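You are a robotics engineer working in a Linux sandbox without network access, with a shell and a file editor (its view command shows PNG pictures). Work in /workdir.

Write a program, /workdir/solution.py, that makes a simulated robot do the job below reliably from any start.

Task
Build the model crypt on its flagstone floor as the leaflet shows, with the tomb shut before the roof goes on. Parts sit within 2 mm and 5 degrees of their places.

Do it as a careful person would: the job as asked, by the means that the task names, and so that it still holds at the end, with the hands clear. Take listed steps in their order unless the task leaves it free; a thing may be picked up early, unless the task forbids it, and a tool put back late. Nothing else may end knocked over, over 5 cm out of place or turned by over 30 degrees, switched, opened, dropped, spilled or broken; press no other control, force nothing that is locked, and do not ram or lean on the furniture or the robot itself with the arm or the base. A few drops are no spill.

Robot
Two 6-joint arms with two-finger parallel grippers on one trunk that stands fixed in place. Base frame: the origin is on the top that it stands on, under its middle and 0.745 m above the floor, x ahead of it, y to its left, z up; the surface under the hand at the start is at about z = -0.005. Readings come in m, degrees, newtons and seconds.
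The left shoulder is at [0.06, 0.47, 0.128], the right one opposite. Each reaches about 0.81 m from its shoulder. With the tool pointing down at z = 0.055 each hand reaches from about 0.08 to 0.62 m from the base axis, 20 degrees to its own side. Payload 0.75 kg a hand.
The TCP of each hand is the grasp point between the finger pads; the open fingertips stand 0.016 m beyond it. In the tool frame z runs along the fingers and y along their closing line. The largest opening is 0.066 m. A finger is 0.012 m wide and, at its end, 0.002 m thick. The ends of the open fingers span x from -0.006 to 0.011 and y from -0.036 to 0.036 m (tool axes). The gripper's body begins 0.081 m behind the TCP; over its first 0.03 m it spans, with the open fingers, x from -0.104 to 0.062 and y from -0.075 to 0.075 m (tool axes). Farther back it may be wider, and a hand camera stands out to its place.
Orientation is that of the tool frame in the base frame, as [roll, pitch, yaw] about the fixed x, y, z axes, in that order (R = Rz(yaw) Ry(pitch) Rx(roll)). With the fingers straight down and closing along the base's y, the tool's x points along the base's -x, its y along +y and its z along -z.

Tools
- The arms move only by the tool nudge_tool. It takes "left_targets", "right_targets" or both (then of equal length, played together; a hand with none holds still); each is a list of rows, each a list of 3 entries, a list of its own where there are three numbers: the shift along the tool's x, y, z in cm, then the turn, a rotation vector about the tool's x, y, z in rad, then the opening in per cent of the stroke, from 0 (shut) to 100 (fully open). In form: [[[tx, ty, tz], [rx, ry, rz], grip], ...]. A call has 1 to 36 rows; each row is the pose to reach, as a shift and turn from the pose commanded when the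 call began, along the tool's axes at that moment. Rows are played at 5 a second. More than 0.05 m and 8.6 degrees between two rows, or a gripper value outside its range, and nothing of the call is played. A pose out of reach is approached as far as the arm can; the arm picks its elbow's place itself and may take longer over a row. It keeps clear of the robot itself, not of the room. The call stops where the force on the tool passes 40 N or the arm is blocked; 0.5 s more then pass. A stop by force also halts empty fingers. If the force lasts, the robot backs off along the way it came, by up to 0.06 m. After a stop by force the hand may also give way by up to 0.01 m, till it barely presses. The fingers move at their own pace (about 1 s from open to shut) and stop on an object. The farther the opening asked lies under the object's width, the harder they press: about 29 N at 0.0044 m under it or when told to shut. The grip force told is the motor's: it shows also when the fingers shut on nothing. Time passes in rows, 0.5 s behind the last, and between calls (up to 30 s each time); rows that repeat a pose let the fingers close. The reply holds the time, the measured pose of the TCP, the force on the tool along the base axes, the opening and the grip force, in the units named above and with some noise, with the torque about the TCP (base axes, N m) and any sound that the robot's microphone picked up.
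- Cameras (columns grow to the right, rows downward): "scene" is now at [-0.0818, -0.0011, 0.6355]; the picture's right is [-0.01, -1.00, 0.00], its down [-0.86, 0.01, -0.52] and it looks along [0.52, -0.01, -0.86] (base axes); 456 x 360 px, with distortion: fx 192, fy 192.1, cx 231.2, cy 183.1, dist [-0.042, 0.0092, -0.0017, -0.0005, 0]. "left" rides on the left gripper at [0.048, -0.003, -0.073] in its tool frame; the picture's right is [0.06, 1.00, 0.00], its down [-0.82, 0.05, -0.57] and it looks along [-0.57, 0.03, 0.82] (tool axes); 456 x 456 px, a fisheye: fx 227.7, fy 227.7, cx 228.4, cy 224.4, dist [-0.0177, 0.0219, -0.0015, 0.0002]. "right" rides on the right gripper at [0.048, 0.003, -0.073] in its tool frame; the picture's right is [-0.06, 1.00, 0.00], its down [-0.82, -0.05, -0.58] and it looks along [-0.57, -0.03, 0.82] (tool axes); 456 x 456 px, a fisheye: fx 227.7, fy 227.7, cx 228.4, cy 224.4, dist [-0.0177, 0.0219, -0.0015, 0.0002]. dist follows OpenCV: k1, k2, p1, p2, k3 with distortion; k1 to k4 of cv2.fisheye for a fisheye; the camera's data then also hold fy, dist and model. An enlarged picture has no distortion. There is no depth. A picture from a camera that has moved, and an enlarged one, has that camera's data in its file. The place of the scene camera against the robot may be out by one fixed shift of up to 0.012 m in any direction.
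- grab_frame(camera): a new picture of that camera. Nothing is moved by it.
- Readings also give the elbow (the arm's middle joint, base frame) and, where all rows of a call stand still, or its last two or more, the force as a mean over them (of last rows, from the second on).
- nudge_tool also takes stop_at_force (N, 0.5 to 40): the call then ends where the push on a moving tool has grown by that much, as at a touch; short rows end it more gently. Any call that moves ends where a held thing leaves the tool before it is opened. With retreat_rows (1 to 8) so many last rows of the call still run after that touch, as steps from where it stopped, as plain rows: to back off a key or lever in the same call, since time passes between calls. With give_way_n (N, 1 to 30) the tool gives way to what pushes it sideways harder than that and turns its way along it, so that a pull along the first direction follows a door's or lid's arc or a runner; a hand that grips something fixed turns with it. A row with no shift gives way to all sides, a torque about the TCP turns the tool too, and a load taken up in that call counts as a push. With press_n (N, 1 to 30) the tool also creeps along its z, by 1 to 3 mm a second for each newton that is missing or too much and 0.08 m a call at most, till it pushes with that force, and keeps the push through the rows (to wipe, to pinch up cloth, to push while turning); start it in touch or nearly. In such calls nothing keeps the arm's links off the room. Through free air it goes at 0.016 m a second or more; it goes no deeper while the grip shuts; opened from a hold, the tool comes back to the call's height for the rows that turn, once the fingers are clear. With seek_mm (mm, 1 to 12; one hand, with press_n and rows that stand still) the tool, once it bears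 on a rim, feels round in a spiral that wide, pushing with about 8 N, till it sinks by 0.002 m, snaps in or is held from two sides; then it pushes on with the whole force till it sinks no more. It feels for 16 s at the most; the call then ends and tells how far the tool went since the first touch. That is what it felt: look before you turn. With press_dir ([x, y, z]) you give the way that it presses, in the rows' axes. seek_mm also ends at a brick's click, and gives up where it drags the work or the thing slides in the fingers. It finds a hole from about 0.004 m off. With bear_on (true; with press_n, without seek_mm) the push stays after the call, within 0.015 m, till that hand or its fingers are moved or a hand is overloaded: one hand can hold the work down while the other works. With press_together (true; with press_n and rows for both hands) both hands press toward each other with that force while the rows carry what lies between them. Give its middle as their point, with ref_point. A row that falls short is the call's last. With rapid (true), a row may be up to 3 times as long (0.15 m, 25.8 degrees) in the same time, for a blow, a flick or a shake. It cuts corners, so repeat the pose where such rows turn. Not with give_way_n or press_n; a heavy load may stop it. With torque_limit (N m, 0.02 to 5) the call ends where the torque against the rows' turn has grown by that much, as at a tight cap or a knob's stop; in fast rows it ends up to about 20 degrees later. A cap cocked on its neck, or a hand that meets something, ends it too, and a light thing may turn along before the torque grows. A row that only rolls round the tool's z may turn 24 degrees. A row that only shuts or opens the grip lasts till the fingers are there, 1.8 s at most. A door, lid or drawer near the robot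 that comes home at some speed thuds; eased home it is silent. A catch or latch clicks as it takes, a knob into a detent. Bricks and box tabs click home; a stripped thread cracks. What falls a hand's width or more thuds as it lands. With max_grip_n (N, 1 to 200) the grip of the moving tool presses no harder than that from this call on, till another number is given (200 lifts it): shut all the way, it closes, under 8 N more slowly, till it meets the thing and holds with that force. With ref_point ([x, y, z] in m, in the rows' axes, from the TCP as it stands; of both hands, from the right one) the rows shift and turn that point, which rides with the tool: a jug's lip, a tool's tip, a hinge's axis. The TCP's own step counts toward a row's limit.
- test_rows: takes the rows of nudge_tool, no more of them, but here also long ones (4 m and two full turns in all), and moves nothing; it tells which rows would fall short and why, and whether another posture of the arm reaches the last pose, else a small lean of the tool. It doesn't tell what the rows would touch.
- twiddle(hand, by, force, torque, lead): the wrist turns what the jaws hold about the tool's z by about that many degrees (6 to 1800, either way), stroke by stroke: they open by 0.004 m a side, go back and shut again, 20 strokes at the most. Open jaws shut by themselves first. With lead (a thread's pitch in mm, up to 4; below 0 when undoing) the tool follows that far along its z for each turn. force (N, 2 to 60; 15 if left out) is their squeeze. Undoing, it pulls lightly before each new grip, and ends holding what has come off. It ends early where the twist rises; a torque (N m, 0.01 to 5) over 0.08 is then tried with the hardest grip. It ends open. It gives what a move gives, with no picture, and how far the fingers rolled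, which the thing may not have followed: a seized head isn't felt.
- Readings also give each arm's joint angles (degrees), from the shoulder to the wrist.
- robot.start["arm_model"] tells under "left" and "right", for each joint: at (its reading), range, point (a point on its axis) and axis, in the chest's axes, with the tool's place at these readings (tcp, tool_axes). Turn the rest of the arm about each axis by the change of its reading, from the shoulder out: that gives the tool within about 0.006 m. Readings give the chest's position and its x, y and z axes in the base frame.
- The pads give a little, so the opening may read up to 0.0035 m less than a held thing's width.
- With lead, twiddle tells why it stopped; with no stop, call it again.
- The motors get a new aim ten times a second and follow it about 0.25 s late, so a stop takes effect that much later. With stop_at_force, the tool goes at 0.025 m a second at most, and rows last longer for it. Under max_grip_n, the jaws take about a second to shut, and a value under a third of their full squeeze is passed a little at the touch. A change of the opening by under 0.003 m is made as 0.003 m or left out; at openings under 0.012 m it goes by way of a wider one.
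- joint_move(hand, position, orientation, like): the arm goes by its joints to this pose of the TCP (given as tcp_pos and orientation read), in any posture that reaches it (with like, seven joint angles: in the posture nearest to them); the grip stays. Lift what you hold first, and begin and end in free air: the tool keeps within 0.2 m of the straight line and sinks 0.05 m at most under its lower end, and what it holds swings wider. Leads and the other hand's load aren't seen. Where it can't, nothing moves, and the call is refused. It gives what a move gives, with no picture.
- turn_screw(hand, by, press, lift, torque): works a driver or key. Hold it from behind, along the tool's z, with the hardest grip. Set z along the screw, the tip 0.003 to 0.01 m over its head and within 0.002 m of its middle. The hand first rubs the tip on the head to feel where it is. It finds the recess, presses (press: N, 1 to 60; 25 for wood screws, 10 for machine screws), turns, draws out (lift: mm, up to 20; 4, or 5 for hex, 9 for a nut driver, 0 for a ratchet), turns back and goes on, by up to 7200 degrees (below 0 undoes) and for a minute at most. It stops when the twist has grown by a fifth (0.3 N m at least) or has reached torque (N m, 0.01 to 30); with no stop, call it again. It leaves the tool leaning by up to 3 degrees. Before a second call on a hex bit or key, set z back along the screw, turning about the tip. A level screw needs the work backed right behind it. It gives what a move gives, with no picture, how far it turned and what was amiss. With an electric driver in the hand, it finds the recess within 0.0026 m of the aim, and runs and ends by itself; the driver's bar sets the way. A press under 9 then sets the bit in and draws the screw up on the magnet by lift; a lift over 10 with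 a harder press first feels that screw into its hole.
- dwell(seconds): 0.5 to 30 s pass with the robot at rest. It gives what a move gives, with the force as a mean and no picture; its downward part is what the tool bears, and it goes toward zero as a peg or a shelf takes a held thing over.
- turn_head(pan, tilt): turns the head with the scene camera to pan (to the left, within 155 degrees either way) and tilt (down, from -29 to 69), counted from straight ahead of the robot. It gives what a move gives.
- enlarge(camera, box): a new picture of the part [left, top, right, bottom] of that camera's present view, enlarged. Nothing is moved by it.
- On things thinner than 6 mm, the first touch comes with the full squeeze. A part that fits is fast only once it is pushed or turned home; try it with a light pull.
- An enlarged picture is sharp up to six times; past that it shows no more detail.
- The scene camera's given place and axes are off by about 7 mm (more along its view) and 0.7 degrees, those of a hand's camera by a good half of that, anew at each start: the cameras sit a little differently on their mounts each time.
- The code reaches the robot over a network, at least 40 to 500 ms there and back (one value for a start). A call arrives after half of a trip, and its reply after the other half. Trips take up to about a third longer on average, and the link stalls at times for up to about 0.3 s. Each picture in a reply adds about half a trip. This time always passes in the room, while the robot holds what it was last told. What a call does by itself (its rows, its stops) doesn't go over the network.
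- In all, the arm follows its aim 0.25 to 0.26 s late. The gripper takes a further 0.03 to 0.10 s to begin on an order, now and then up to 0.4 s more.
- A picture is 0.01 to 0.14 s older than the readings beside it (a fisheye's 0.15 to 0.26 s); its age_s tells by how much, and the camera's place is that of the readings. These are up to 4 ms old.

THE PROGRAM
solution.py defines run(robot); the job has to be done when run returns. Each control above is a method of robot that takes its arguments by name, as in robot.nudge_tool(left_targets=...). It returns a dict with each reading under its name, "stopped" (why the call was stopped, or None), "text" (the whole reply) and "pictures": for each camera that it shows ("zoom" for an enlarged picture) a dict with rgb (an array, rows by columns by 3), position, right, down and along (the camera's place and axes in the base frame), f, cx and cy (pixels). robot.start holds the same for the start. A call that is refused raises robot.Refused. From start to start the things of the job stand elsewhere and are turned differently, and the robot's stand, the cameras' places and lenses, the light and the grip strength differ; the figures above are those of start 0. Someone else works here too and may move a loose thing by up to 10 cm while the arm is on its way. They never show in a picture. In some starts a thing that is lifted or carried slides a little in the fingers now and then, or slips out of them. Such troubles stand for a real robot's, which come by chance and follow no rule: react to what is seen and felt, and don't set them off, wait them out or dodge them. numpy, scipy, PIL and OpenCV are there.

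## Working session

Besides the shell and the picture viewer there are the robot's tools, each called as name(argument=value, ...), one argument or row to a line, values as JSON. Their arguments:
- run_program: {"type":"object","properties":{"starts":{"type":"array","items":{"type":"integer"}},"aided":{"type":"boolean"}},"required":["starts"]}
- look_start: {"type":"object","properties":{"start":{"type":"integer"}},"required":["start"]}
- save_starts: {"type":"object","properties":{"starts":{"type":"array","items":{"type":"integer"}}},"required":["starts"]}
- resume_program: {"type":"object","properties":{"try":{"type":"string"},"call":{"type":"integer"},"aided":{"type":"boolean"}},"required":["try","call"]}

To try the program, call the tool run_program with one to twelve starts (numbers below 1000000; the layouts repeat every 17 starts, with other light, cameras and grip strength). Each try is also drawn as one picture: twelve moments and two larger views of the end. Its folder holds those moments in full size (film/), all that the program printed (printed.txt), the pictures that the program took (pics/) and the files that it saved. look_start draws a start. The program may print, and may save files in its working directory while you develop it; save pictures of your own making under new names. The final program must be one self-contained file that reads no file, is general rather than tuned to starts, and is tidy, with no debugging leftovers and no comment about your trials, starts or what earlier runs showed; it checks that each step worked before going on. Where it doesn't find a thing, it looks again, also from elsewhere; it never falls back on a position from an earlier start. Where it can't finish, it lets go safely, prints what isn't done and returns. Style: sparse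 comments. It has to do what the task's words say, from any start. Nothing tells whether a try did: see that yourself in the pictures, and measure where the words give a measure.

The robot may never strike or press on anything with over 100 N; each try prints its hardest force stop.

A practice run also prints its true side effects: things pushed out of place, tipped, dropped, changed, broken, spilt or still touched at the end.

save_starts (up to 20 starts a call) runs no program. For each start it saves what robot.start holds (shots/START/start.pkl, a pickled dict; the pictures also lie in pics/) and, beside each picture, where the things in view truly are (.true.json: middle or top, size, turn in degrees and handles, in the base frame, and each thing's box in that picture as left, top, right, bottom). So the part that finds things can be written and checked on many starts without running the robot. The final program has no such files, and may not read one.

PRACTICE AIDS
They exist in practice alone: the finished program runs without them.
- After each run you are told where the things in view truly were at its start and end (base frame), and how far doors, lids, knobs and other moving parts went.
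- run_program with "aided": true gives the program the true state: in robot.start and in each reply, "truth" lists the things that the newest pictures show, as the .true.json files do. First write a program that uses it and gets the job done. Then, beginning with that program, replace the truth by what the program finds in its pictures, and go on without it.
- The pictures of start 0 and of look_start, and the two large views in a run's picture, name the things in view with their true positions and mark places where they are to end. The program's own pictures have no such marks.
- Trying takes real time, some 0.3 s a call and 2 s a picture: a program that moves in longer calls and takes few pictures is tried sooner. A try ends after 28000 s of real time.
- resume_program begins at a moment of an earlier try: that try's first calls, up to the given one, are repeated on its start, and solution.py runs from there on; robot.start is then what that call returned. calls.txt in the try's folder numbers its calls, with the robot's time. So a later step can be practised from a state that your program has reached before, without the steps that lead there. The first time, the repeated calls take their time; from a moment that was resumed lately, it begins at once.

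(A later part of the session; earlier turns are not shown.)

```bash
cd /workdir && wc -l src/*.py && ls runs | tail -5 && ls runs/014_start103 | head -20
```

```text
  135 src/a_geom.py
   58 src/b_view.py
  155 src/c_shape.py
  139 src/d_parts.py
  100 src/d_parts2.py
  155 src/e_fit.py
  325 src/f_survey.py
  205 src/g_arm.py
  216 src/h_plan.py
  395 src/i_build.py
   29 src/z_dev.py
 1912 total
011_start118
012_start107
013_start107
014_start102
014_start103
calls.txt
cp00098.8.pkl
cp00126.2.pkl
cp00153.2.pkl
cp00180.5.pkl
cp00214.0.pkl
cp00247.6.pkl
cp00279.8.pkl
cp00312.3.pkl
cp00353.4.pkl
cp00387.4.pkl
cp00449.3.pkl
cp00487.9.pkl
cp00537.8.pkl
cp00589.6.pkl
cp00631.9.pkl
cp00662.7.pkl
cp00704.9.pkl
film
film.png
```

```bash
cd /workdir && cat src/i_build.py
```

```text
# ---------------------------------------------------------------- the job

def ball(centre, radius):
    return centre + radius * unit(np.array(list(itertools.product((-1, 0, 1), repeat=3)), float))


def home(arm):
    return pose((0.39, SHOULDER[arm.side][1], 0.22), ry(math.pi))


def misfit(thing, T, ideal):
    """How far the thing at T is from the ideal pose: sideways and upward in mm, and in degrees."""
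    ideal = thing.kind.nearest(ideal, T)
    shift = (apply(T, thing.shape.middle) - apply(ideal, thing.shape.middle)) / MM
    turn = delta(ideal, T)[3:] * (1, 1, thing.kind.fold != ROUND)
    return np.array([norm(shift[:2]), abs(shift[2]), norm(turn) / DEG])


class Builder:
    def __init__(self, robot):
        self.robot, self.bench = robot, Bench()
        self.arms = [Arm(robot, side) for side in SHOULDER]
        self.lens, self.inspected = None, None

    # getting about

    def move(self, arm, T, opening=None):
        for other in self.arms:
            if other is not arm:
                self.park(other)
        arm.travel(route(arm, T, Terrain(self.bench, [arm.held])), opening=opening)

    def park(self, arm):
        if norm(arm.T[:3, 3] - home(arm)[:3, 3]) > 0.04:
            arm.travel(route(arm, home(arm), Terrain(self.bench, [arm.held])))

    def viewpoint(self, arm, target, distance, swing=0, tilt=20, roll=0):
        """A tool pose from which the hand's camera sees the target, tilted as near to tilt as the arm allows."""
        out = target - SHOULDER[arm.side]
        tilts = sorted(range(0, 61, 5), key=lambda t: abs(t - tilt))
        turns = [rz(math.atan2(out[1], out[0]) + swing * DEG) @ ry((180 - t) * DEG) @ rz(roll * DEG) for t in tilts]
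        poses = np.array([pose(target - R @ (arm.eye[:3, 3] + distance * unit((-0.3, 0, 0.95))), R) for R in turns])
        q = arm.joints(poses)
        room = np.minimum(q - LIMITS[0] - (0, 0, 20 * DEG, 0, 0, 0), LIMITS[1] - q).min(1)
        slack = Terrain(self.bench, [arm.held]).slack(poses, STROKE, (0, 5, 5, 0))
        return poses[np.argmax(np.minimum(room, 0.05) + 20 * np.minimum(slack, 0.01))]

    # seeing

    def survey(self):
        """Looks over the whole bench with the scene camera."""
        for arm in self.arms:
            self.park(arm)
        if self.lens is None:
            self.robot.turn_head(pan=0, tilt=58)
            self.robot.dwell(seconds=0.5)
            self.lens = self.robot.grab_frame(camera="scene")["pictures"]["scene"]
        pts = np.mgrid[-0.01:0.65:0.02, -0.6:0.61:0.02, 0:1].reshape(3, -1).T
        uv = pixels(self.lens, View(self.lens).T, pts[np.abs(pts[:, 1]) < 0.36 + pts[:, 0]])
        stride = np.array(self.lens["rgb"].shape[1::-1]) / 6.6
        cells = np.unique((uv - uv.min(0)) // stride, axis=0)
        view = View(stitch([enlarge(self.robot, "scene", self.lens, uv.min(0) + (cell + 0.5) * stride, 1 / 5.8)
                            for cell in cells]))
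        view.T = self.bench.fix @ view.T
        over = Overview(view)
        if self.bench.things:
            self.bench.recheck(over)
        else:
            self.bench.set_up(over)
        self.bench.look_for_missing(over)
        keep('survey', view, self, None)  #dev
        note('survey', len(cells), {k.name: self.bench.missing(k) for k in PARTS + (WALL_RACK, PILLAR_RACK) if self.bench.missing(k)}, [(t.name, round(float(t.score), 2)) for t in self.bench.things if 0 < t.score < .45 and not t.goal])  #dev

    def calibrate(self, arm):
        """Learns where the hand truly is by looking at the floor from several sides."""
        floor, rng = self.bench.floor, np.random.default_rng(0)
        for swing, tilt, roll in ((0, 20, 0), (-15, 30, 70), (10, 30, 150), (15, 30, -70), (0, 45, -10),
                                  (0, 10, 40), (-10, 35, -40), (20, 25, 20)):
            self.move(arm, self.viewpoint(arm, floor.T[:3, 3], 0.25 if arm.sightings else 0.28, swing, tilt, roll))
            view = arm.look(ball(floor.T[:3, 3], 0.13))
            sights, L = [(view, self.cover(arm, floor))], root(arm.uncertainty(floor.T[:3, 3]) @ arm.uncertainty(floor.T[:3, 3]).T)
            starts = [floor.T] + [moved(floor.T, 0.7 * L @ rng.normal(size=6)) for _ in range(6 + 24 * (len(arm.sightings) < 2))]
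            fit = max((Fit(FLOOR.shape, T, L / 2, sights) for T in starts), key=lambda f: f.score)
            starts = [fit.T @ pose((i * 19.6 * MM, j * 19.4 * MM, 0)) for i, j in itertools.product((-1, 0, 1), repeat=2)]
            fit = max((Fit(FLOOR.shape, T, spread(5, 2), sights, False) for T in starts), key=lambda f: f.score)
            note('cal', arm.side, fit.score, delta(floor.T, fit.T) / U)  #dev
            if fit.score > 0.45:
                arm.learn(view, fit.T, floor.T, fit.L)
            if len(arm.sightings) >= 5:
                return arm.find_tips()
        raise Trouble("the %s hand does not see the floor" % arm.side)

    def cover(self, arm, subject):
        if arm.held:
            arm.held.T = arm.T @ arm.hold
        return cover_of(t for t in self.bench.things if t is not subject) + [(finger_shape(arm.width), arm.T, 0.7 * MM)]

    def sight(self, arm, view, thing, T=None, L=None):
        T = thing.T if T is None else T
        L = np.c_[thing.L, arm.uncertainty(T[:3, 3])] if L is None else carried(L, -T[:3, :3] @ thing.shape.middle)
        return Fit(thing.shape, T, root(L @ L.T), [(view, self.cover(arm, thing))])

    def identify(self, arm, view, thing):
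        """Measures a loose part afresh, which may lean or lie the other way round."""
        fit = self.sight(arm, view, thing)
        first = fit.score  #dev
        if fit.score < 0.5 or thing.T[2, 2] < 0.9:
            heading = rz(math.atan2(*thing.T[1::-1, 2]))
            for axis, angle in itertools.product(heading.T[:2], (-28, -14, 0, 14, 28)):
                T = pose(thing.middle, rot(axis * angle * DEG) @ thing.T[:3, :3]) @ pose(-thing.shape.middle)
                fit = max(fit, self.sight(arm, view, thing, T, spread(4, 6)), key=lambda f: f.score + 0.01 * (f is fit))
        fits = [self.sight(arm, view, thing, fit.T @ twin, spread(1.5, 3)) for twin in thing.kind.twins(fit.T)]
        fit = max(fits, key=lambda f: f.score)
        note('identify', thing.name, first, [round(float(f.score), 2) for f in fits], fit.share, delta(thing.T, fit.T) / U, keep('identify', view, self, arm, thing, fit.T))  #dev
        if fit.score < 0.33 or fit.share < 0.2:
            self.bench.things.remove(thing)
            raise Trouble("the %s is not where it was" % thing.name)
        thing.T, thing.L = fit.T, np.c_[2 * fit.L, spread(0.7, 1)]

    def check_neighbours(self, arm, view, thing):
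        for other in self.bench.things:
            if other is not thing and not other.goal and other.kind not in (FLOOR, LEAFLET):
                if other.shape.distance(apply(inv(other.T), [thing.middle]))[0] < 0.05:
                    fit = self.sight(arm, view, other)
                    note('  neighbour', other.name, fit.score, fit.share, delta(other.T, fit.T) / U)  #dev
                    if fit.score > 0.42 and fit.share > 0.25:
                        other.T = fit.T

    def check_floor(self, arm, view):
        floor = self.bench.floor
        fit = self.sight(arm, view, floor)
        if fit.score < 0.5:
            fit = max(fit, self.sight(arm, view, floor, L=spread((4, 4, 1), (0.4, 0.4, 2))),
                      key=lambda f: f.score + 0.05 * (f is fit))
        note('  floor', fit.score, fit.share, delta(floor.T, fit.T) / U)  #dev
        if fit.score > 0.35:
            self.bench.move_floor(fit.T)
        elif fit.share > 0.04:
            raise Trouble("the floor is not where it was")

    def check_hold(self, arm, view):
        """Measures how the part sits in the fingers."""
        thing, T = arm.held, arm.T @ arm.hold
        if arm.width < 4 * MM:
            raise Trouble("the %s slipped out" % thing.name)
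        fits = [Fit(thing.shape, T, carried(spread(*size, arm.T[:3, :3]), T[:3, 3] - apply(arm.T, TIP)),
                    [(view, self.cover(arm, thing))])
                for size in (((1.2, 0.7, 1.2), (1.5, 2.5, 1.5)), ((4, 0.7, 4), (1.5, 8, 1.5)))]
        fit = max(fits, key=lambda f: f.score + 0.02 * (f is fits[0]))
        note('  hold', [round(float(f.score), 2) for f in fits], fit.share, delta(arm.hold, inv(arm.T) @ fit.T) / U, norm(fit.L) / U, keep('hold', view, self, arm, thing, fit.T))  #dev
        if fit.score < 0.28:
            raise Trouble("the %s sits badly in the fingers" % thing.name)
        arm.hold = inv(arm.T) @ fit.T

    def check_seated(self, arm, view, thing):
        """Measures a part that is meant to sit in its place; returns its misfit, or None if it isn't seen."""
        ideal = thing.kind.nearest(self.bench.floor.T @ thing.goal.T, thing.T)
        snug = self.sight(arm, view, thing, ideal, spread((0.8, 0.8, 0.25), (0.7, 0.7, 2.5)))
        free = self.sight(arm, view, thing, L=spread(2, 3.5))
        fit = free if free.score > snug.score + 0.04 else snug
        note('  seated', thing.name, snug.score, free.score, fit.share, misfit(thing, fit.T, ideal), delta(ideal, free.T) / U)  #dev
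        if fit.share < 0.15:
            return misfit(thing, thing.T, ideal)
        if fit.score > 0.28:
            thing.T = fit.T
            return misfit(thing, fit.T, ideal)

    def inspect(self):
        """Looks over the crypt, and takes parts that are out of place for loose again."""
        centre = apply(self.bench.floor.T, (0, 0, 0.04))
        arm = min(self.arms, key=lambda a: norm(a.T[:3, 3] - centre))
        self.move(arm, self.viewpoint(arm, centre, 0.21), STROKE)
        view = arm.look(ball(centre, 0.115))
        self.check_floor(arm, view)
        placed = [t for t in self.bench.things if t.goal]
        for thing in placed:
            off = self.check_seated(arm, view, thing)
            if not any(thing.goal in t.goal.hosts for t in placed) and (off is None or np.any(off > (2.5, 3, 7))):
                note('INSPECT', thing.name, off)  #dev
        keep('inspect', view, self, arm)  #dev

    # handling

    def settle(self, arm, T, within):
        """Brings the tool down onto the pose T in free air."""
        for _ in range(3):
            above = shifted(T, EZ * 2.5 * MM)
            arm.travel(arm.line(arm.T, above) + arm.line(above, T), 0.4, pace=0.006)
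            miss = arm.T[:3, 3] - T[:3, 3]
            note('  settle', delta(T, arm.T) / U)  #dev
            if norm(miss * (1, 1, 0.4)) < within:
                break

    def lower(self, arm, T, entry):
        """Sinks toward the tool pose T until the part bears on something; returns how far above T that is."""
        height = level = arm.T[2, 3] - T[2, 3]
        while level > -9 * MM and height - level < (2 if height < MM else 4) * MM:
            step = 10 * MM if height < entry - 5 * MM else 6 * MM
            level = min(level - 2 * MM, max(height - step, -2.5 * MM))
            arm.follow(arm.line(arm.T, shifted(T, EZ * level)), pace=0.003)
            height = arm.T[2, 3] - T[2, 3]
            note('  lower', level / MM, delta(T, arm.T) / U)  #dev
        return height

    def pick(self, leg):
        """Takes hold of the part; returns False if a close look calls for another plan."""
        arm, thing, widths = leg.arm, leg.thing, np.array([leg.width])
        thing.T = leg.start
        planned = thing.T @ leg.G
        planned_tier = Terrain(self.bench, [thing]).tiers(planned[None], widths)[0]
        rise = np.clip(0.012 - Terrain(self.bench).slack(planned[None], STROKE, (0, 3, 3, 0))[0], 0.04, 0.1)
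        self.move(arm, shifted(planned, EZ * rise), STROKE)
        view = arm.look(ball(thing.middle, thing.shape.radius + 0.015))
        self.identify(arm, view, thing)
        self.check_neighbours(arm, view, thing)
        T = thing.T @ leg.G
        tier, change = Terrain(self.bench, [thing]).tiers(T[None], widths)[0], delta(planned, T)
        if tier > max(planned_tier, 1) or norm(change[3:]) > 10 * DEG or not np.isfinite(strain(arm, T[None])[0]):
            return False
        above = shifted(T, EZ * (arm.T[2, 3] - T[2, 3] - 5 * MM))
        near = shifted(T, EZ * (apply(thing.T, thing.shape.vertices)[:, 2].max() - apply(T, TIP)[2] + 0.007) * (tier > 0))
        arm.travel(arm.line(arm.T, above) + arm.line(above, near), pace=0.012, wait=2,
                   opening=min(leg.width + 2 * TIERS[tier][0], STROKE))
        if tier:
            self.settle(arm, shifted(near, -EZ * 4 * MM), MM)
            arm.follow(arm.line(arm.T, T), pace=0.006)
        fit = self.sight(arm, arm.look(ball(thing.middle, thing.shape.radius)), thing)
        note('  down', tier, fit.score, delta(thing.T, fit.T) / U, delta(T, arm.T) / U)  #dev
        if fit.score < 0.28:
            raise Trouble("the %s is not between the fingers" % thing.name)
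        if norm((fit.T @ leg.G - arm.T)[:3, 3]) > 2 * MM:
            arm.follow(arm.line(arm.T, pose((fit.T @ leg.G)[:3, 3], T[:3, :3])), pace=0.004)
        error = delta(pose(TIP), inv(arm.T) @ fit.T @ leg.G @ pose(TIP))
        arm.grip(0, 4)
        note('  grip', arm.width / MM, error / U)  #dev
        if not -4.5 * MM < arm.width - leg.width < 1.5 * MM:
            raise Trouble("the fingers did not close on the " + thing.name)
        arm.held, arm.hold = thing, moved(pose(TIP), error * (1, 0, 1, 0, 1, 0)) @ pose(-TIP) @ inv(leg.G)
        return True

    def bring(self, arm, end, height):
        """Carries the part to this height above the pose end, and looks at it there."""
        self.move(arm, shifted(end @ inv(arm.hold), EZ * height))
        return self.look_below(arm, end)

    def look_below(self, arm, end):
        shape = arm.held.shape
        view = arm.look(np.r_[apply(arm.T @ arm.hold, shape.vertices), ball(end[:3, 3], shape.radius + 0.025)])
        self.check_hold(arm, view)
        return view

    def guided(self, goal, thing):
        """The goal's pose, shifted and turned to suit the parts that take the thing."""
        floor = self.bench.floor.T
        ideal = thing.kind.nearest(floor @ goal.T, thing.T)
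        meant, found = [], []
        for host in (t for t in self.bench.things if t.goal in goal.hosts):
            place = host.kind.nearest(floor @ host.goal.T, host.T)
            pts = [(0, 0, 0.056)] if host.kind is PILLAR else apply(inv(place), ball(ideal[:3, 3], 0.02))
            meant += list(apply(place, pts))
            found += list(apply(host.T, pts))
        if not meant:
            return ideal
        a, b = meant - np.mean(meant, 0), found - np.mean(found, 0)
        turn = np.cross(a, b)[:, 2].sum() / (np.sum(a[:, :2] ** 2) + 1e-9)
        return moved(ideal, np.r_[(np.mean(found, 0) - np.mean(meant, 0))[:2], 0, 0, 0, turn])

    def insert(self, arm, goal, end):
        thing, height = arm.held, goal.entry
        view = self.bring(arm, end, goal.entry + 0.012)
        for attempt in range(10):
            if attempt % 2 == 0:
                view = self.look_below(arm, end) if attempt else view
                self.check_floor(arm, view)
            end = self.guided(goal, thing)
            T = end @ inv(arm.hold)
            if Terrain(self.bench, [thing]).slack(T[None], arm.width + MM, (0, 0, 0, 0))[0] < -3 * MM:
                raise Trouble("the %s slid too far in the fingers" % thing.name)
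            T = shifted(T, rz(2.4 * attempt) @ EX * 0.5 * MM * math.sqrt(max(attempt - 1, 0)))
            if height > goal.entry - 3 * MM:
                self.settle(arm, shifted(T, EZ * (goal.entry + 2.5 * MM)), 1.1 * MM)
            else:
                arm.follow(arm.line(arm.T, shifted(T, EZ * (height + 2 * MM))), pace=0.003)
            height = self.lower(arm, T, goal.entry)
            if height < 1.6 * MM:
                note('INSERTED', thing.name, attempt + 1)  #dev
                return
        raise Trouble("the %s does not go in" % thing.name)

    def release(self, arm):
        thing, T = arm.held, arm.T
        thing.T, thing.L = T @ arm.hold, spread(1.5, 3)
        tier = min(Terrain(self.bench, [thing]).tiers(shifted(T, 2 * MM * EZ)[None], np.array([arm.width + MM]))[0], 2)
        arm.follow([arm.q], rest=0)
        arm.held = None
        arm.grip(min(arm.width + MM + 2 * TIERS[tier][0], STROKE), 3)
        arm.travel(arm.line(arm.T, shifted(T, 0.045 * EZ)), pace=0.01)

    def carry_out(self, leg):
        arm, thing = leg.arm, leg.thing
        note('LEG', arm.side, thing.name, 'to', leg.goal and leg.goal.T[:3, 3] / MM, leg.cost, np.arccos(-np.array([(X @ leg.G)[2, 2] for X in (leg.start, leg.end)]).clip(-1, 1)) / DEG)  #dev
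        if not self.pick(leg):
            return False
        if not leg.goal:
            self.set_down(arm, leg.end)
            return False
        self.insert(arm, leg.goal, leg.end)
        self.release(arm)
        view = arm.look(ball(thing.middle, thing.shape.radius + 0.025))
        self.check_floor(arm, view)
        thing.goal, thing.tries = leg.goal, thing.tries + 1
        off = self.check_seated(arm, view, thing)
        keep('seated', view, self, arm, thing, thing.T)  #dev
        if off is None or np.any(off > np.array((1.7, 1.8, 4)) * (1 if thing.tries < 3 else 1.3)):
            thing.goal = None
            note('REDO', thing.name, off)  #dev
        return bool(thing.goal)

    def set_down(self, arm, end):
        self.bring(arm, end, 0.015)
        T = end @ inv(arm.hold)
        self.settle(arm, shifted(T, 4 * MM * EZ), 3 * MM)
        self.lower(arm, T, 0)
        self.release(arm)

    def empty(self, arm):
        """Puts what the hand holds down in a free place and opens the fingers."""
        thing = arm.held
        if thing and arm.width < 4 * MM:
            arm.held = None
            self.bench.things.remove(thing)
        elif thing:
            terrain = Terrain(self.bench, [thing])
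            ends = np.concatenate([p.poses for p in stopovers(thing.kind, [arm], terrain)])
            tools = ends @ inv(arm.hold)
            cost = strain(arm, tools) + 3 * tools[:, 2, 2] + 4.0 ** terrain.tiers(tools, np.full(len(tools), arm.width))
            T = tools[cost.argmin()]
            self.move(arm, shifted(T, 0.015 * EZ))
            self.lower(arm, T, 0)
            self.release(arm)
        elif arm.opening < arm.width - MM:
            arm.grip(min(arm.width + 0.01, STROKE))

    # the whole

    def open_goals(self):
        done = [t.goal for t in self.bench.things]
        return [goal for goal in GOALS if goal not in done]

    def advance(self, setbacks):
        """Makes one move of the leaflet's first unfinished step; tells whether a part got into its place."""
        todo = self.open_goals()
        goals = [goal for step in STEPS for goal in step if todo[0] in step and goal in todo]
        if goals[0].name == "roof" and self.inspected is not goals[0]:
            self.inspected = goals[0]
            self.inspect()
            return False
        return self.carry_out(next_leg(self.bench, self.arms, goals, setbacks))

    def build(self):
        setbacks, idle, upset = 0, 0, True
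        while self.open_goals() and idle < 12:
            idle += 1
            try:
                if upset:
                    for arm in self.arms:
                        self.empty(arm)
                    self.survey()
                    upset = False
                for arm in self.arms[::-1]:
                    if len(arm.sightings) < 5:
                        self.calibrate(arm)
                checkpoint(self)  #dev
                if self.advance(max(setbacks - 1, 0)):
                    setbacks = idle = 0
            except (Trouble, self.robot.Refused) as trouble:
                print("Looking again:", trouble)
                setbacks, upset = setbacks + 1, True
        self.inspect()


def run(robot):
    builder = Builder(robot)
    builder = resumed(builder, robot)  #dev
    try:
        builder.build()
    finally:
        for arm in builder.arms:
            builder.empty(arm)
            builder.park(arm)
    left = builder.open_goals()
    print("Not done: " + ", ".join(goal.name for goal in left) if left else "The crypt is built.")
    print(' ' * 2000)  #dev
```

```bash
cd /workdir && cat src/f_survey.py
```

```text
# ---------------------------------------------------------------- finding things

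TABLE, MAT = -0.005, 0.004


def between(x, low, high, soft=0.05):
    return np.clip(np.minimum(x - low, high - x) / (2 * soft) + 0.5, 0, 1)


def cover_of(things):
    return [(t.shape, t.T, -1.5 * MM if t.kind.hollows else 0) for t in things]


def in_bounds(p):
    mast = (p[..., 0] < 0.055) & (np.abs(p[..., 1]) < 0.055)
    return ~mast & (np.hypot(p[..., 0] - 0.06, np.abs(p[..., 1]) - 0.47) > 0.1) & (p[..., 0] < 0.68)


def direction(along):
    return np.round(np.arctan2(along[..., 1], along[..., 0]) * 8 / math.pi).astype(int) % 8


class Overview:
    """A picture of the bench, with how well each pixel matches each colour."""

    def __init__(self, view, white=None):
        self.view, self.levels = view, {}
        if white is None:
            grid = np.mgrid[0.08:0.48:0.005, -0.33:0.33:0.005, 0:1].reshape(3, -1).T
            probe = sample(view.soft, view.project(grid)) + 1
            probe = probe[np.argsort(probe[:, 0] / probe[:, 2])]
            mat, wood = (np.median(part, 0) for part in np.array_split(probe, 4)[::3])
            white = np.sqrt(mat * wood)
        light = np.log(view.soft / white + 0.1)
        warm, green = light[..., 0] - light[..., 2], light[..., 1] - (light[..., 0] + light[..., 2]) / 2
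        plain, lit, dim = between(green, -0.12, 0.2), between(light[..., 1], -0.3, 9, 0.1), between(light[..., 1], -9, 0.3, 0.1)
        self.known = np.zeros(warm.shape, np.uint8)
        self.paper = between(warm, -0.15, 0.22) * plain * between(light[..., 1], 0.3, 9)
        self.colours = np.stack([
            between(warm, -0.15, 0.22) * plain * lit, between(warm, 0.19, 0.9) * plain * lit,
            between(light[..., 1], -9, -0.35, 0.1) * between(warm, -0.36, 0.8), between(warm, 0.8, 9),
            between(warm, -9, -0.65), between(warm, 0.45, 9), between(warm, -0.7, -0.2) * plain,
            np.full_like(warm, 0.8), between(warm, -0.2, 0.85) * plain * dim, between(warm, 0.22, 1.1) * plain * dim], -1)

    def level(self, scale):
        """Edge strength in eight directions and the colour maps, at 1 / scale of the size."""
        if scale not in self.levels:
            def small(image):
                return cv2.resize(image, None, fx=1 / scale, fy=1 / scale, interpolation=cv2.INTER_AREA)

            image = small(self.view.soft)
            gx, gy = (cv2.Scharr(image, -1, i, 1 - i, scale=1 / 32) for i in (1, 0))
            xx, yy, xy = (gx * gx).sum(2), (gy * gy).sum(2), (gx * gy).sum(2)
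            power, angle = np.hypot(xx - yy, 2 * xy), np.arctan2(2 * xy, xx - yy) / 2
            maps = [power / (power + 150) * np.sin(angle - k * math.pi / 8) ** 10 for k in range(8)]
            maps = [m * (small((self.known >> k & 1).astype(np.float32)) < 0.2) for k, m in enumerate(maps)]
            maps = [0.35 * m + 0.65 * cv2.dilate(m, np.ones((3, 3))) for m in maps]
            self.levels[scale] = np.array(maps + [small(self.colours[..., k]) for k in range(len(COLOURS))])
        return self.levels[scale]

    def hues(self, shape, T, cover=()):
        """How well the picture has the colours of the shape at T."""
        eye = self.view.T[:3, 3]
        spots = shape.spots_seen(apply(inv(T), eye))
        spots = spots[~covered(eye, apply(T, spots[:, :3]), cover)]
        u, v = np.clip(self.view.project(apply(T, spots[:, :3])).round(), 0, self.view.size - 1).astype(int).T
        colour = shaded(spots[:, 6], spots[:, 3:6] @ T[:3, :3].T)
        weight = (1.5 + spots[:, 3:6] @ T[2, :3]) / np.sqrt(np.bincount(colour, minlength=1))[colour]
        return weight @ self.colours[v, u, colour] / (weight.sum() + 1e-9)

    def explain(self, thing, cover):
        """Notes the thing's edges, so that they don't count for another."""
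        eye = self.view.T[:3, 3]
        marks = thing.shape.seen(apply(inv(thing.T), eye), MM)
        marks = marks[~covered(eye, apply(thing.T, marks[:, :3]), cover)]
        a, b = (self.view.project(apply(thing.T, marks[:, :3] + k * MM * marks[:, 3:6])) for k in (0, 1))
        keep = self.view.holds(a, 3)
        (u, v), way = a[keep].round().astype(int).T, direction(b - a)[keep]
        for du, dv in itertools.product(range(-2, 3), repeat=2):
            self.known[v + dv, u + du] |= sum(1 << (way + k) % 8 for k in (-1, 0, 1)).astype(np.uint8)
        self.levels = {}

    def merit(self, thing, fit, cover):
        """The share of the thing's edges that shows and that nothing else explains, times its match in colour."""
        e = fit.edges
        weight = e.weight * np.where(e.marks[:, 15] == FINE, 0.2, 1)
        shown = weight * ~covered(self.view.T[:3, 3], apply(thing.T, e.marks[:, :3]), cover)
        u, v = e.uv.round().astype(int).T
        fresh = 1 - (self.known[v, u] >> (direction(e.normal) + 4) % 8 & 1)
        share = fit.share * shown.sum() / weight.sum()
        return shown @ (fit.hits * fresh) / (shown.sum() + 10) * self.hues(thing.shape, thing.T, cover) * min(1, 0.4 + share)

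    def guesses(self, shape, turns, free, count):
        """The poses, with one of the given orientations, at which the shape matches the free pixels best."""
        view, eye, pad = self.view, self.view.T[:3, 3], 40
        scale = 2 ** (round(2 * math.log2(max(shape.radius * view.f / eye[2] / 21, 1.4))) / 2)
        maps = self.level(scale)
        free = cv2.resize(free, maps.shape[:0:-1], interpolation=cv2.INTER_AREA)
        main = maps[8 + shaded(np.bincount(shape.spots[:, 6].astype(int)).argmax(), UP)].max(0) * free
        near = cv2.erode(free, np.ones((3, 3))) * cv2.dilate(main, np.ones((3, 3)))
        busy = np.array([cv2.blur(m * near, (25, 25)) for m in maps[:8]])
        busy = np.min([busy[k] + busy[k - 1] + busy[k - 2] + busy[k - 3] for k in range(8)], 0)
        worth = (cv2.blur(main, (11, 11)) > 0.2) * (cv2.blur(main, (25, 25)) > 0.2) * busy
        pixels = np.argwhere((worth > 0.08) & (np.indices(worth.shape).sum(0) % 2 == 0))
        cells = pixels // 20 @ (1000, 1)
        maps = np.pad(maps * free + 0.4 * (1 - free), ((0, 0), (pad, pad), (pad, pad)))
        strides = np.array(maps.strides) // maps.itemsize
        sketches, found = {}, []
        groups = sorted((pixels[cells == cell] for cell in np.unique(cells)), key=lambda vu: -worth[tuple(vu.T)].max())
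        for vu in groups[:25000 // len(turns)]:
            centres = view.on_level((vu[:, ::-1] + 0.5) * scale - 0.5, MAT + 0.012)
            centre = centres.mean(0)
            key = tuple(np.round(4 * unit(eye - centre)))
            if key not in sketches:
                sketches[key] = np.array([shape.sketch(eye - centre, R) for R in turns])
            sketch = sketches[key]
            J = (view.project(centre + MM * np.eye(3)) - view.project(centre)) / (MM * scale)
            along, colour = sketch[..., 3:6] @ J, sketch[..., 6].astype(int)
            index = np.where(colour < 0, direction(along), 8 + colour) * strides[0]
            index += np.clip(np.round(sketch[..., :3] @ J), -pad, pad).astype(int) @ strides[:0:-1]
            weights = np.stack([norm(along), colour >= 0], 1).astype(np.float32)
            values = maps.take(index[..., None] + (vu + pad) @ strides[1:])
            score = (weights / weights.sum(2, keepdims=True) @ values).prod(1)
            found += [(score[k].max(), centres[score[k].argmax()], turns[k]) for k in np.argsort(-score.max(1))[:12]]
        best = []
        for score, p, R in sorted(found, key=lambda f: -f[0]):
            close = [Q for q, Q in best if math.dist(p, q) < 0.4 * shape.radius]
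            if score > 0.2 and len(best) < count and len(close) < 3 and all(np.sum(Q * R) < 2.75 for Q in close):
                best.append((p, R))
        return [pose(p - R @ shape.middle, R) for p, R in best]

    def outline(self, mask, shape, T, value=0):
        for corners in shape.corners:
            cv2.fillConvexPoly(mask, cv2.convexHull(self.view.project(apply(T, corners)).round().astype(int)), value)


def orientations(kind, leaning):
    """The ways in which a thing rests on a level top, or all ways."""
    rests = list(kind.rests)
    if leaning:
        rests += [rx(tilt * DEG) @ rz(roll * DEG) for tilt in range(15, 180, 15)
                 for roll in range(0, 360 // kind.fold, 30)]
    return [rz(yaw * DEG) @ R for R in rests
            for yaw in np.arange(0, 360 / (kind.fold if abs(R[2, 2]) > 0.99 else 1), 15 if leaning else 7.5 if kind.hollows else 10)]


class Bench:
    """What lies where. The frame is the scene camera's, set level and to height by the crypt's floor."""

    def __init__(self):
        self.things, self.fix, self.mat, self.mat_half = [], np.eye(4), np.eye(4), np.ones(2)

    @property
    def floor(self):
        return self.things[0]

    def of(self, kind):
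        return [t for t in self.things if t.kind is kind]

    def ground(self, pts):
        on_mat = np.all(np.abs(apply(inv(self.mat), pts)[:, :2]) < self.mat_half, 1)
        z = np.where(on_mat, MAT, TABLE)
        for t in self.things:
            if t.kind.hollows:
                p, corners = apply(inv(t.T), pts)[:, :2], t.shape.corners[0]
                top = np.full(len(p), corners[:, 2].max())
                for hollow in np.array(t.kind.hollows) * MM:
                    top[np.all(np.abs(p - hollow[:2]) < hollow[2:4], 1)] = hollow[4]
                z = np.where(np.all(np.abs(p) < corners.max(0)[:2] - MM, 1), t.T[2, 3] + top, z)
        return z

    def grounded(self, shape, T, eye):
        """T slid along the line of sight until the shape rests on what is below it."""
        ray = eye - apply(T, shape.middle)
        ray /= ray[2]
        pts = apply(T, shape.vertices)
        lifts = TABLE - pts[:, 2].min() + np.arange(0, 30) * MM
        pts = (pts + lifts[:, None, None] * ray).reshape(-1, 3)
        clear = (pts[:, 2] - self.ground(pts)).reshape(len(lifts), -1).min(1) > -0.5 * MM
        return shifted(T, ray * lifts[np.argmax(clear)])

    def try_on(self, over, kind, T):
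        """The thing as it fits the picture near T, and its twin."""
        eye, found = over.view.T[:3, 3], []
        tilt = 4 if kind.holds else 0.2
        size = max(2.5, kind.shape.radius / MM / 20)
        for twin in kind.twins(T):
            fit = Fit(kind.shape, self.grounded(kind.shape, T @ twin, eye), spread((size, size, 1), (tilt, tilt, 4)),
                      [(over.view, cover_of(self.things))])
            T = self.grounded(kind.shape, fit.T, eye)
            L = carried(spread(1.5, (tilt, tilt, 2)), -T[:3, :3] @ kind.shape.middle)
            thing = Thing(kind, T, np.c_[L, np.r_[5 * MM * unit(eye - T[:3, 3]), 0, 0, 0]])
            if fit.score < 0.2 or not in_bounds(thing.middle):
                break
            found.append((thing, fit))
        return found

    def find_mat(self, over):
        mask = cv2.morphologyEx((over.colours[..., COLOURS.index("mat")] > 0.5).astype(np.uint8),
                                cv2.MORPH_CLOSE, np.ones((5, 5)))
        mask = cv2.morphologyEx(mask, cv2.MORPH_OPEN, np.ones((15, 15)))
        _, labels, stats, _ = cv2.connectedComponentsWithStats(mask)
        areas = stats[1:, cv2.CC_STAT_AREA]
        uv = np.argwhere(np.isin(labels, 1 + np.flatnonzero(areas > 0.15 * areas.max())))[::3, ::-1]
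        centre, size, angle = cv2.minAreaRect(over.view.on_level(uv, MAT)[:, :2].astype(np.float32))
        quarters = round(angle / 90)
        self.mat = pose((*centre, MAT), rz((angle - 90 * quarters) * DEG))
        self.mat_half = np.roll(size, quarters) / 2

    def find_leaflet(self, over):
        """It stands behind the mat."""
        x, y = np.mgrid[0.03:0.045:0.003, -0.6:0.6:0.002]
        uv = over.view.project(apply(self.mat, np.stack([x + self.mat_half[0], y, 0 * x + TABLE - MAT], -1)))
        paper = (sample(over.paper, uv) * over.view.holds(uv)).max(0)
        middle = y[0, np.convolve(paper, np.hanning(212) ** 0.1, "same").argmax()]
        self.things.append(Thing(LEAFLET, self.mat @ pose((self.mat_half[0] + 0.025, middle, TABLE - MAT)), None))

    def free_pixels(self, over):
        uv = np.indices(over.view.size[::-1] // 4)[::-1].transpose(1, 2, 0) * 4 + 1.5
        free = cv2.resize(in_bounds(over.view.on_level(uv, MAT)).astype(np.float32), tuple(over.view.size))
        for t in self.things:
            if not t.kind.hollows or t.kind is ROOF and not t.goal:
                over.outline(free, t.shape, t.T)
        return free

    def missing(self, kind):
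        return kind.count - len(self.of(kind))

    def search(self, over, kinds, least, leaning=False):
        """Adds the things of these kinds that are missing and match the picture well enough."""
        def guesses(kind):
            if kind is WALL_RACK:
                return [pose(w.T[:3, 3], rz(yaw_of(w.T))) @ pose((0, y * MM, 0))
                        for w in self.of(WALL) for _, y in RACK_SLOTS]
            return over.guesses(kind.shape, orientations(kind, leaning), free, 6 + 5 * self.missing(kind))

        free = self.free_pixels(over)
        found = [pair for kind in filter(self.missing, kinds) for T in guesses(kind) for pair in self.try_on(over, kind, T)]
        new = None
        while found:
            for thing, fit in found:
                if new is None or norm(thing.middle - new.middle) < 1.6 * (thing.shape.radius + new.shape.radius):
                    thing.score = over.merit(thing, fit, cover_of(self.things))
            new, _ = found.pop(int(np.argmax([thing.score for thing, _ in found])))
            if new.score < least:
                break
            if self.missing(new.kind):
                over.explain(new, cover_of(self.things))
                self.things.append(new)

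    def name_walls(self, view):
        """Tells new walls apart by where their faces differ from stone."""
        names = [goal.name for goal in GOALS if goal.name in OPENINGS]
        walls, costs = [], []
        z, x = np.mgrid[13:44, -26:27]
        for wall in self.of(WALL):
            if wall.name in names:
                names.remove(wall.name)
                continue
            y = np.full(x.shape, 5 * np.sign(apply(inv(wall.T), view.T[:3, 3])[1]))
            face = np.log(sample(view.soft, view.project(apply(wall.T, np.stack([x, y, z], -1) * MM))) + 5)
            odd = norm(face - np.median(face[np.abs(x) > 20], 0)) > 0.55
            walls.append(wall)
            costs.append({name: np.mean(odd != ((np.abs(x) < hole[0]) & (z > hole[1]) if hole else False))
                          for name, hole in OPENINGS.items()})
        for i, j in zip(*linear_sum_assignment(np.reshape([c[n] for c in costs for n in names], (len(walls), len(names))))):
            walls[i].name, walls[i].shape = names[j], WALL_SHAPES[names[j]]

    def look_for_missing(self, over):
        self.search(over, [WALL, ROOF, PILLAR_RACK], 0.42)
        self.search(over, [WALL_RACK], 0.45)
        for wall in self.of(WALL):
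            if wall.name == WALL.name:
                wall.T = self.grounded(wall.shape, wall.T, over.view.T[:3, 3])
        for least, leaning in ((0.5, False), (0.42, False), (0.44, True), (0.38, False)):
            self.search(over, PARTS, least, leaning)
        self.name_walls(over.view)

    def find_floor(self, over):
        view, fits = over.view, []
        for T in over.guesses(FLOOR.shape, orientations(FLOOR, False), self.free_pixels(over), 4):
            L = np.c_[spread(5, (0.6, 0.6, 3)), np.r_[0.012 * unit(view.T[:3, 3] - T[:3, 3]), 0, 0, 0]]
            fits += [Fit(FLOOR.shape, T @ pose(R=rz(turn * DEG)), L, [(view, ())]) for turn in (-3, 3, 177, 183)]
        if not fits or max(f.score for f in fits) < 0.35:
            raise Trouble("the floor is not in sight")
        return Fit(FLOOR.shape, max(fits, key=lambda f: f.score).T, spread(20, 2), [(view, ())], False).T

    def move_floor(self, T):
        change = T @ inv(self.floor.T)
        for thing in self.things:
            if thing.goal or thing is self.floor:
                thing.T = change @ thing.T

    def set_up(self, over):
        view, T = over.view, self.find_floor(over)
        level = pose(view.on_level(view.project(T[:3, 3]), MAT + 0.016), rz(yaw_of(T)))
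        self.fix = level @ inv(T)
        view.T = self.fix @ view.T
        self.things.append(Thing(FLOOR, level, spread((1.2, 1.2, 0.6), (0.3, 0.3, 0.7))))
        over.explain(self.floor, ())
        self.find_mat(over)
        self.find_leaflet(over)

    def recheck(self, over):
        """Forgets the loose things that are gone from where they were."""
        def around(thing):
            return cover_of(t for t in self.things if t is not thing)

        fit = Fit(FLOOR.shape, self.floor.T, spread((3, 3, 1), (0.3, 0.3, 2)), [(over.view, around(self.floor))])
        note('recheck floor', fit.score, delta(self.floor.T, fit.T) / U)  #dev
        T = fit.T if fit.score > 0.55 else self.find_floor(over)
        self.move_floor(pose(over.view.on_level(over.view.project(T[:3, 3]), MAT + 0.016), rz(yaw_of(T))))
        present = []
        for thing in [t for t in self.things if t.kind is not LEAFLET]:
            fit = Fit(thing.shape, thing.T, spread(1, 0.5) if thing.goal else spread(2, 2), [(over.view, around(thing))])
            seen = Thing(thing.kind, fit.T, None)
            if thing.goal or thing is self.floor or fit.share < 0.35 or over.merit(seen, fit, around(thing)) > 0.3:
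                present.append((thing, seen))
            else:
                note('gone', thing.name, over.merit(seen, fit, around(thing)), fit.share)  #dev
                self.things.remove(thing)
        for thing, seen in present:
            over.explain(seen, around(thing))
```

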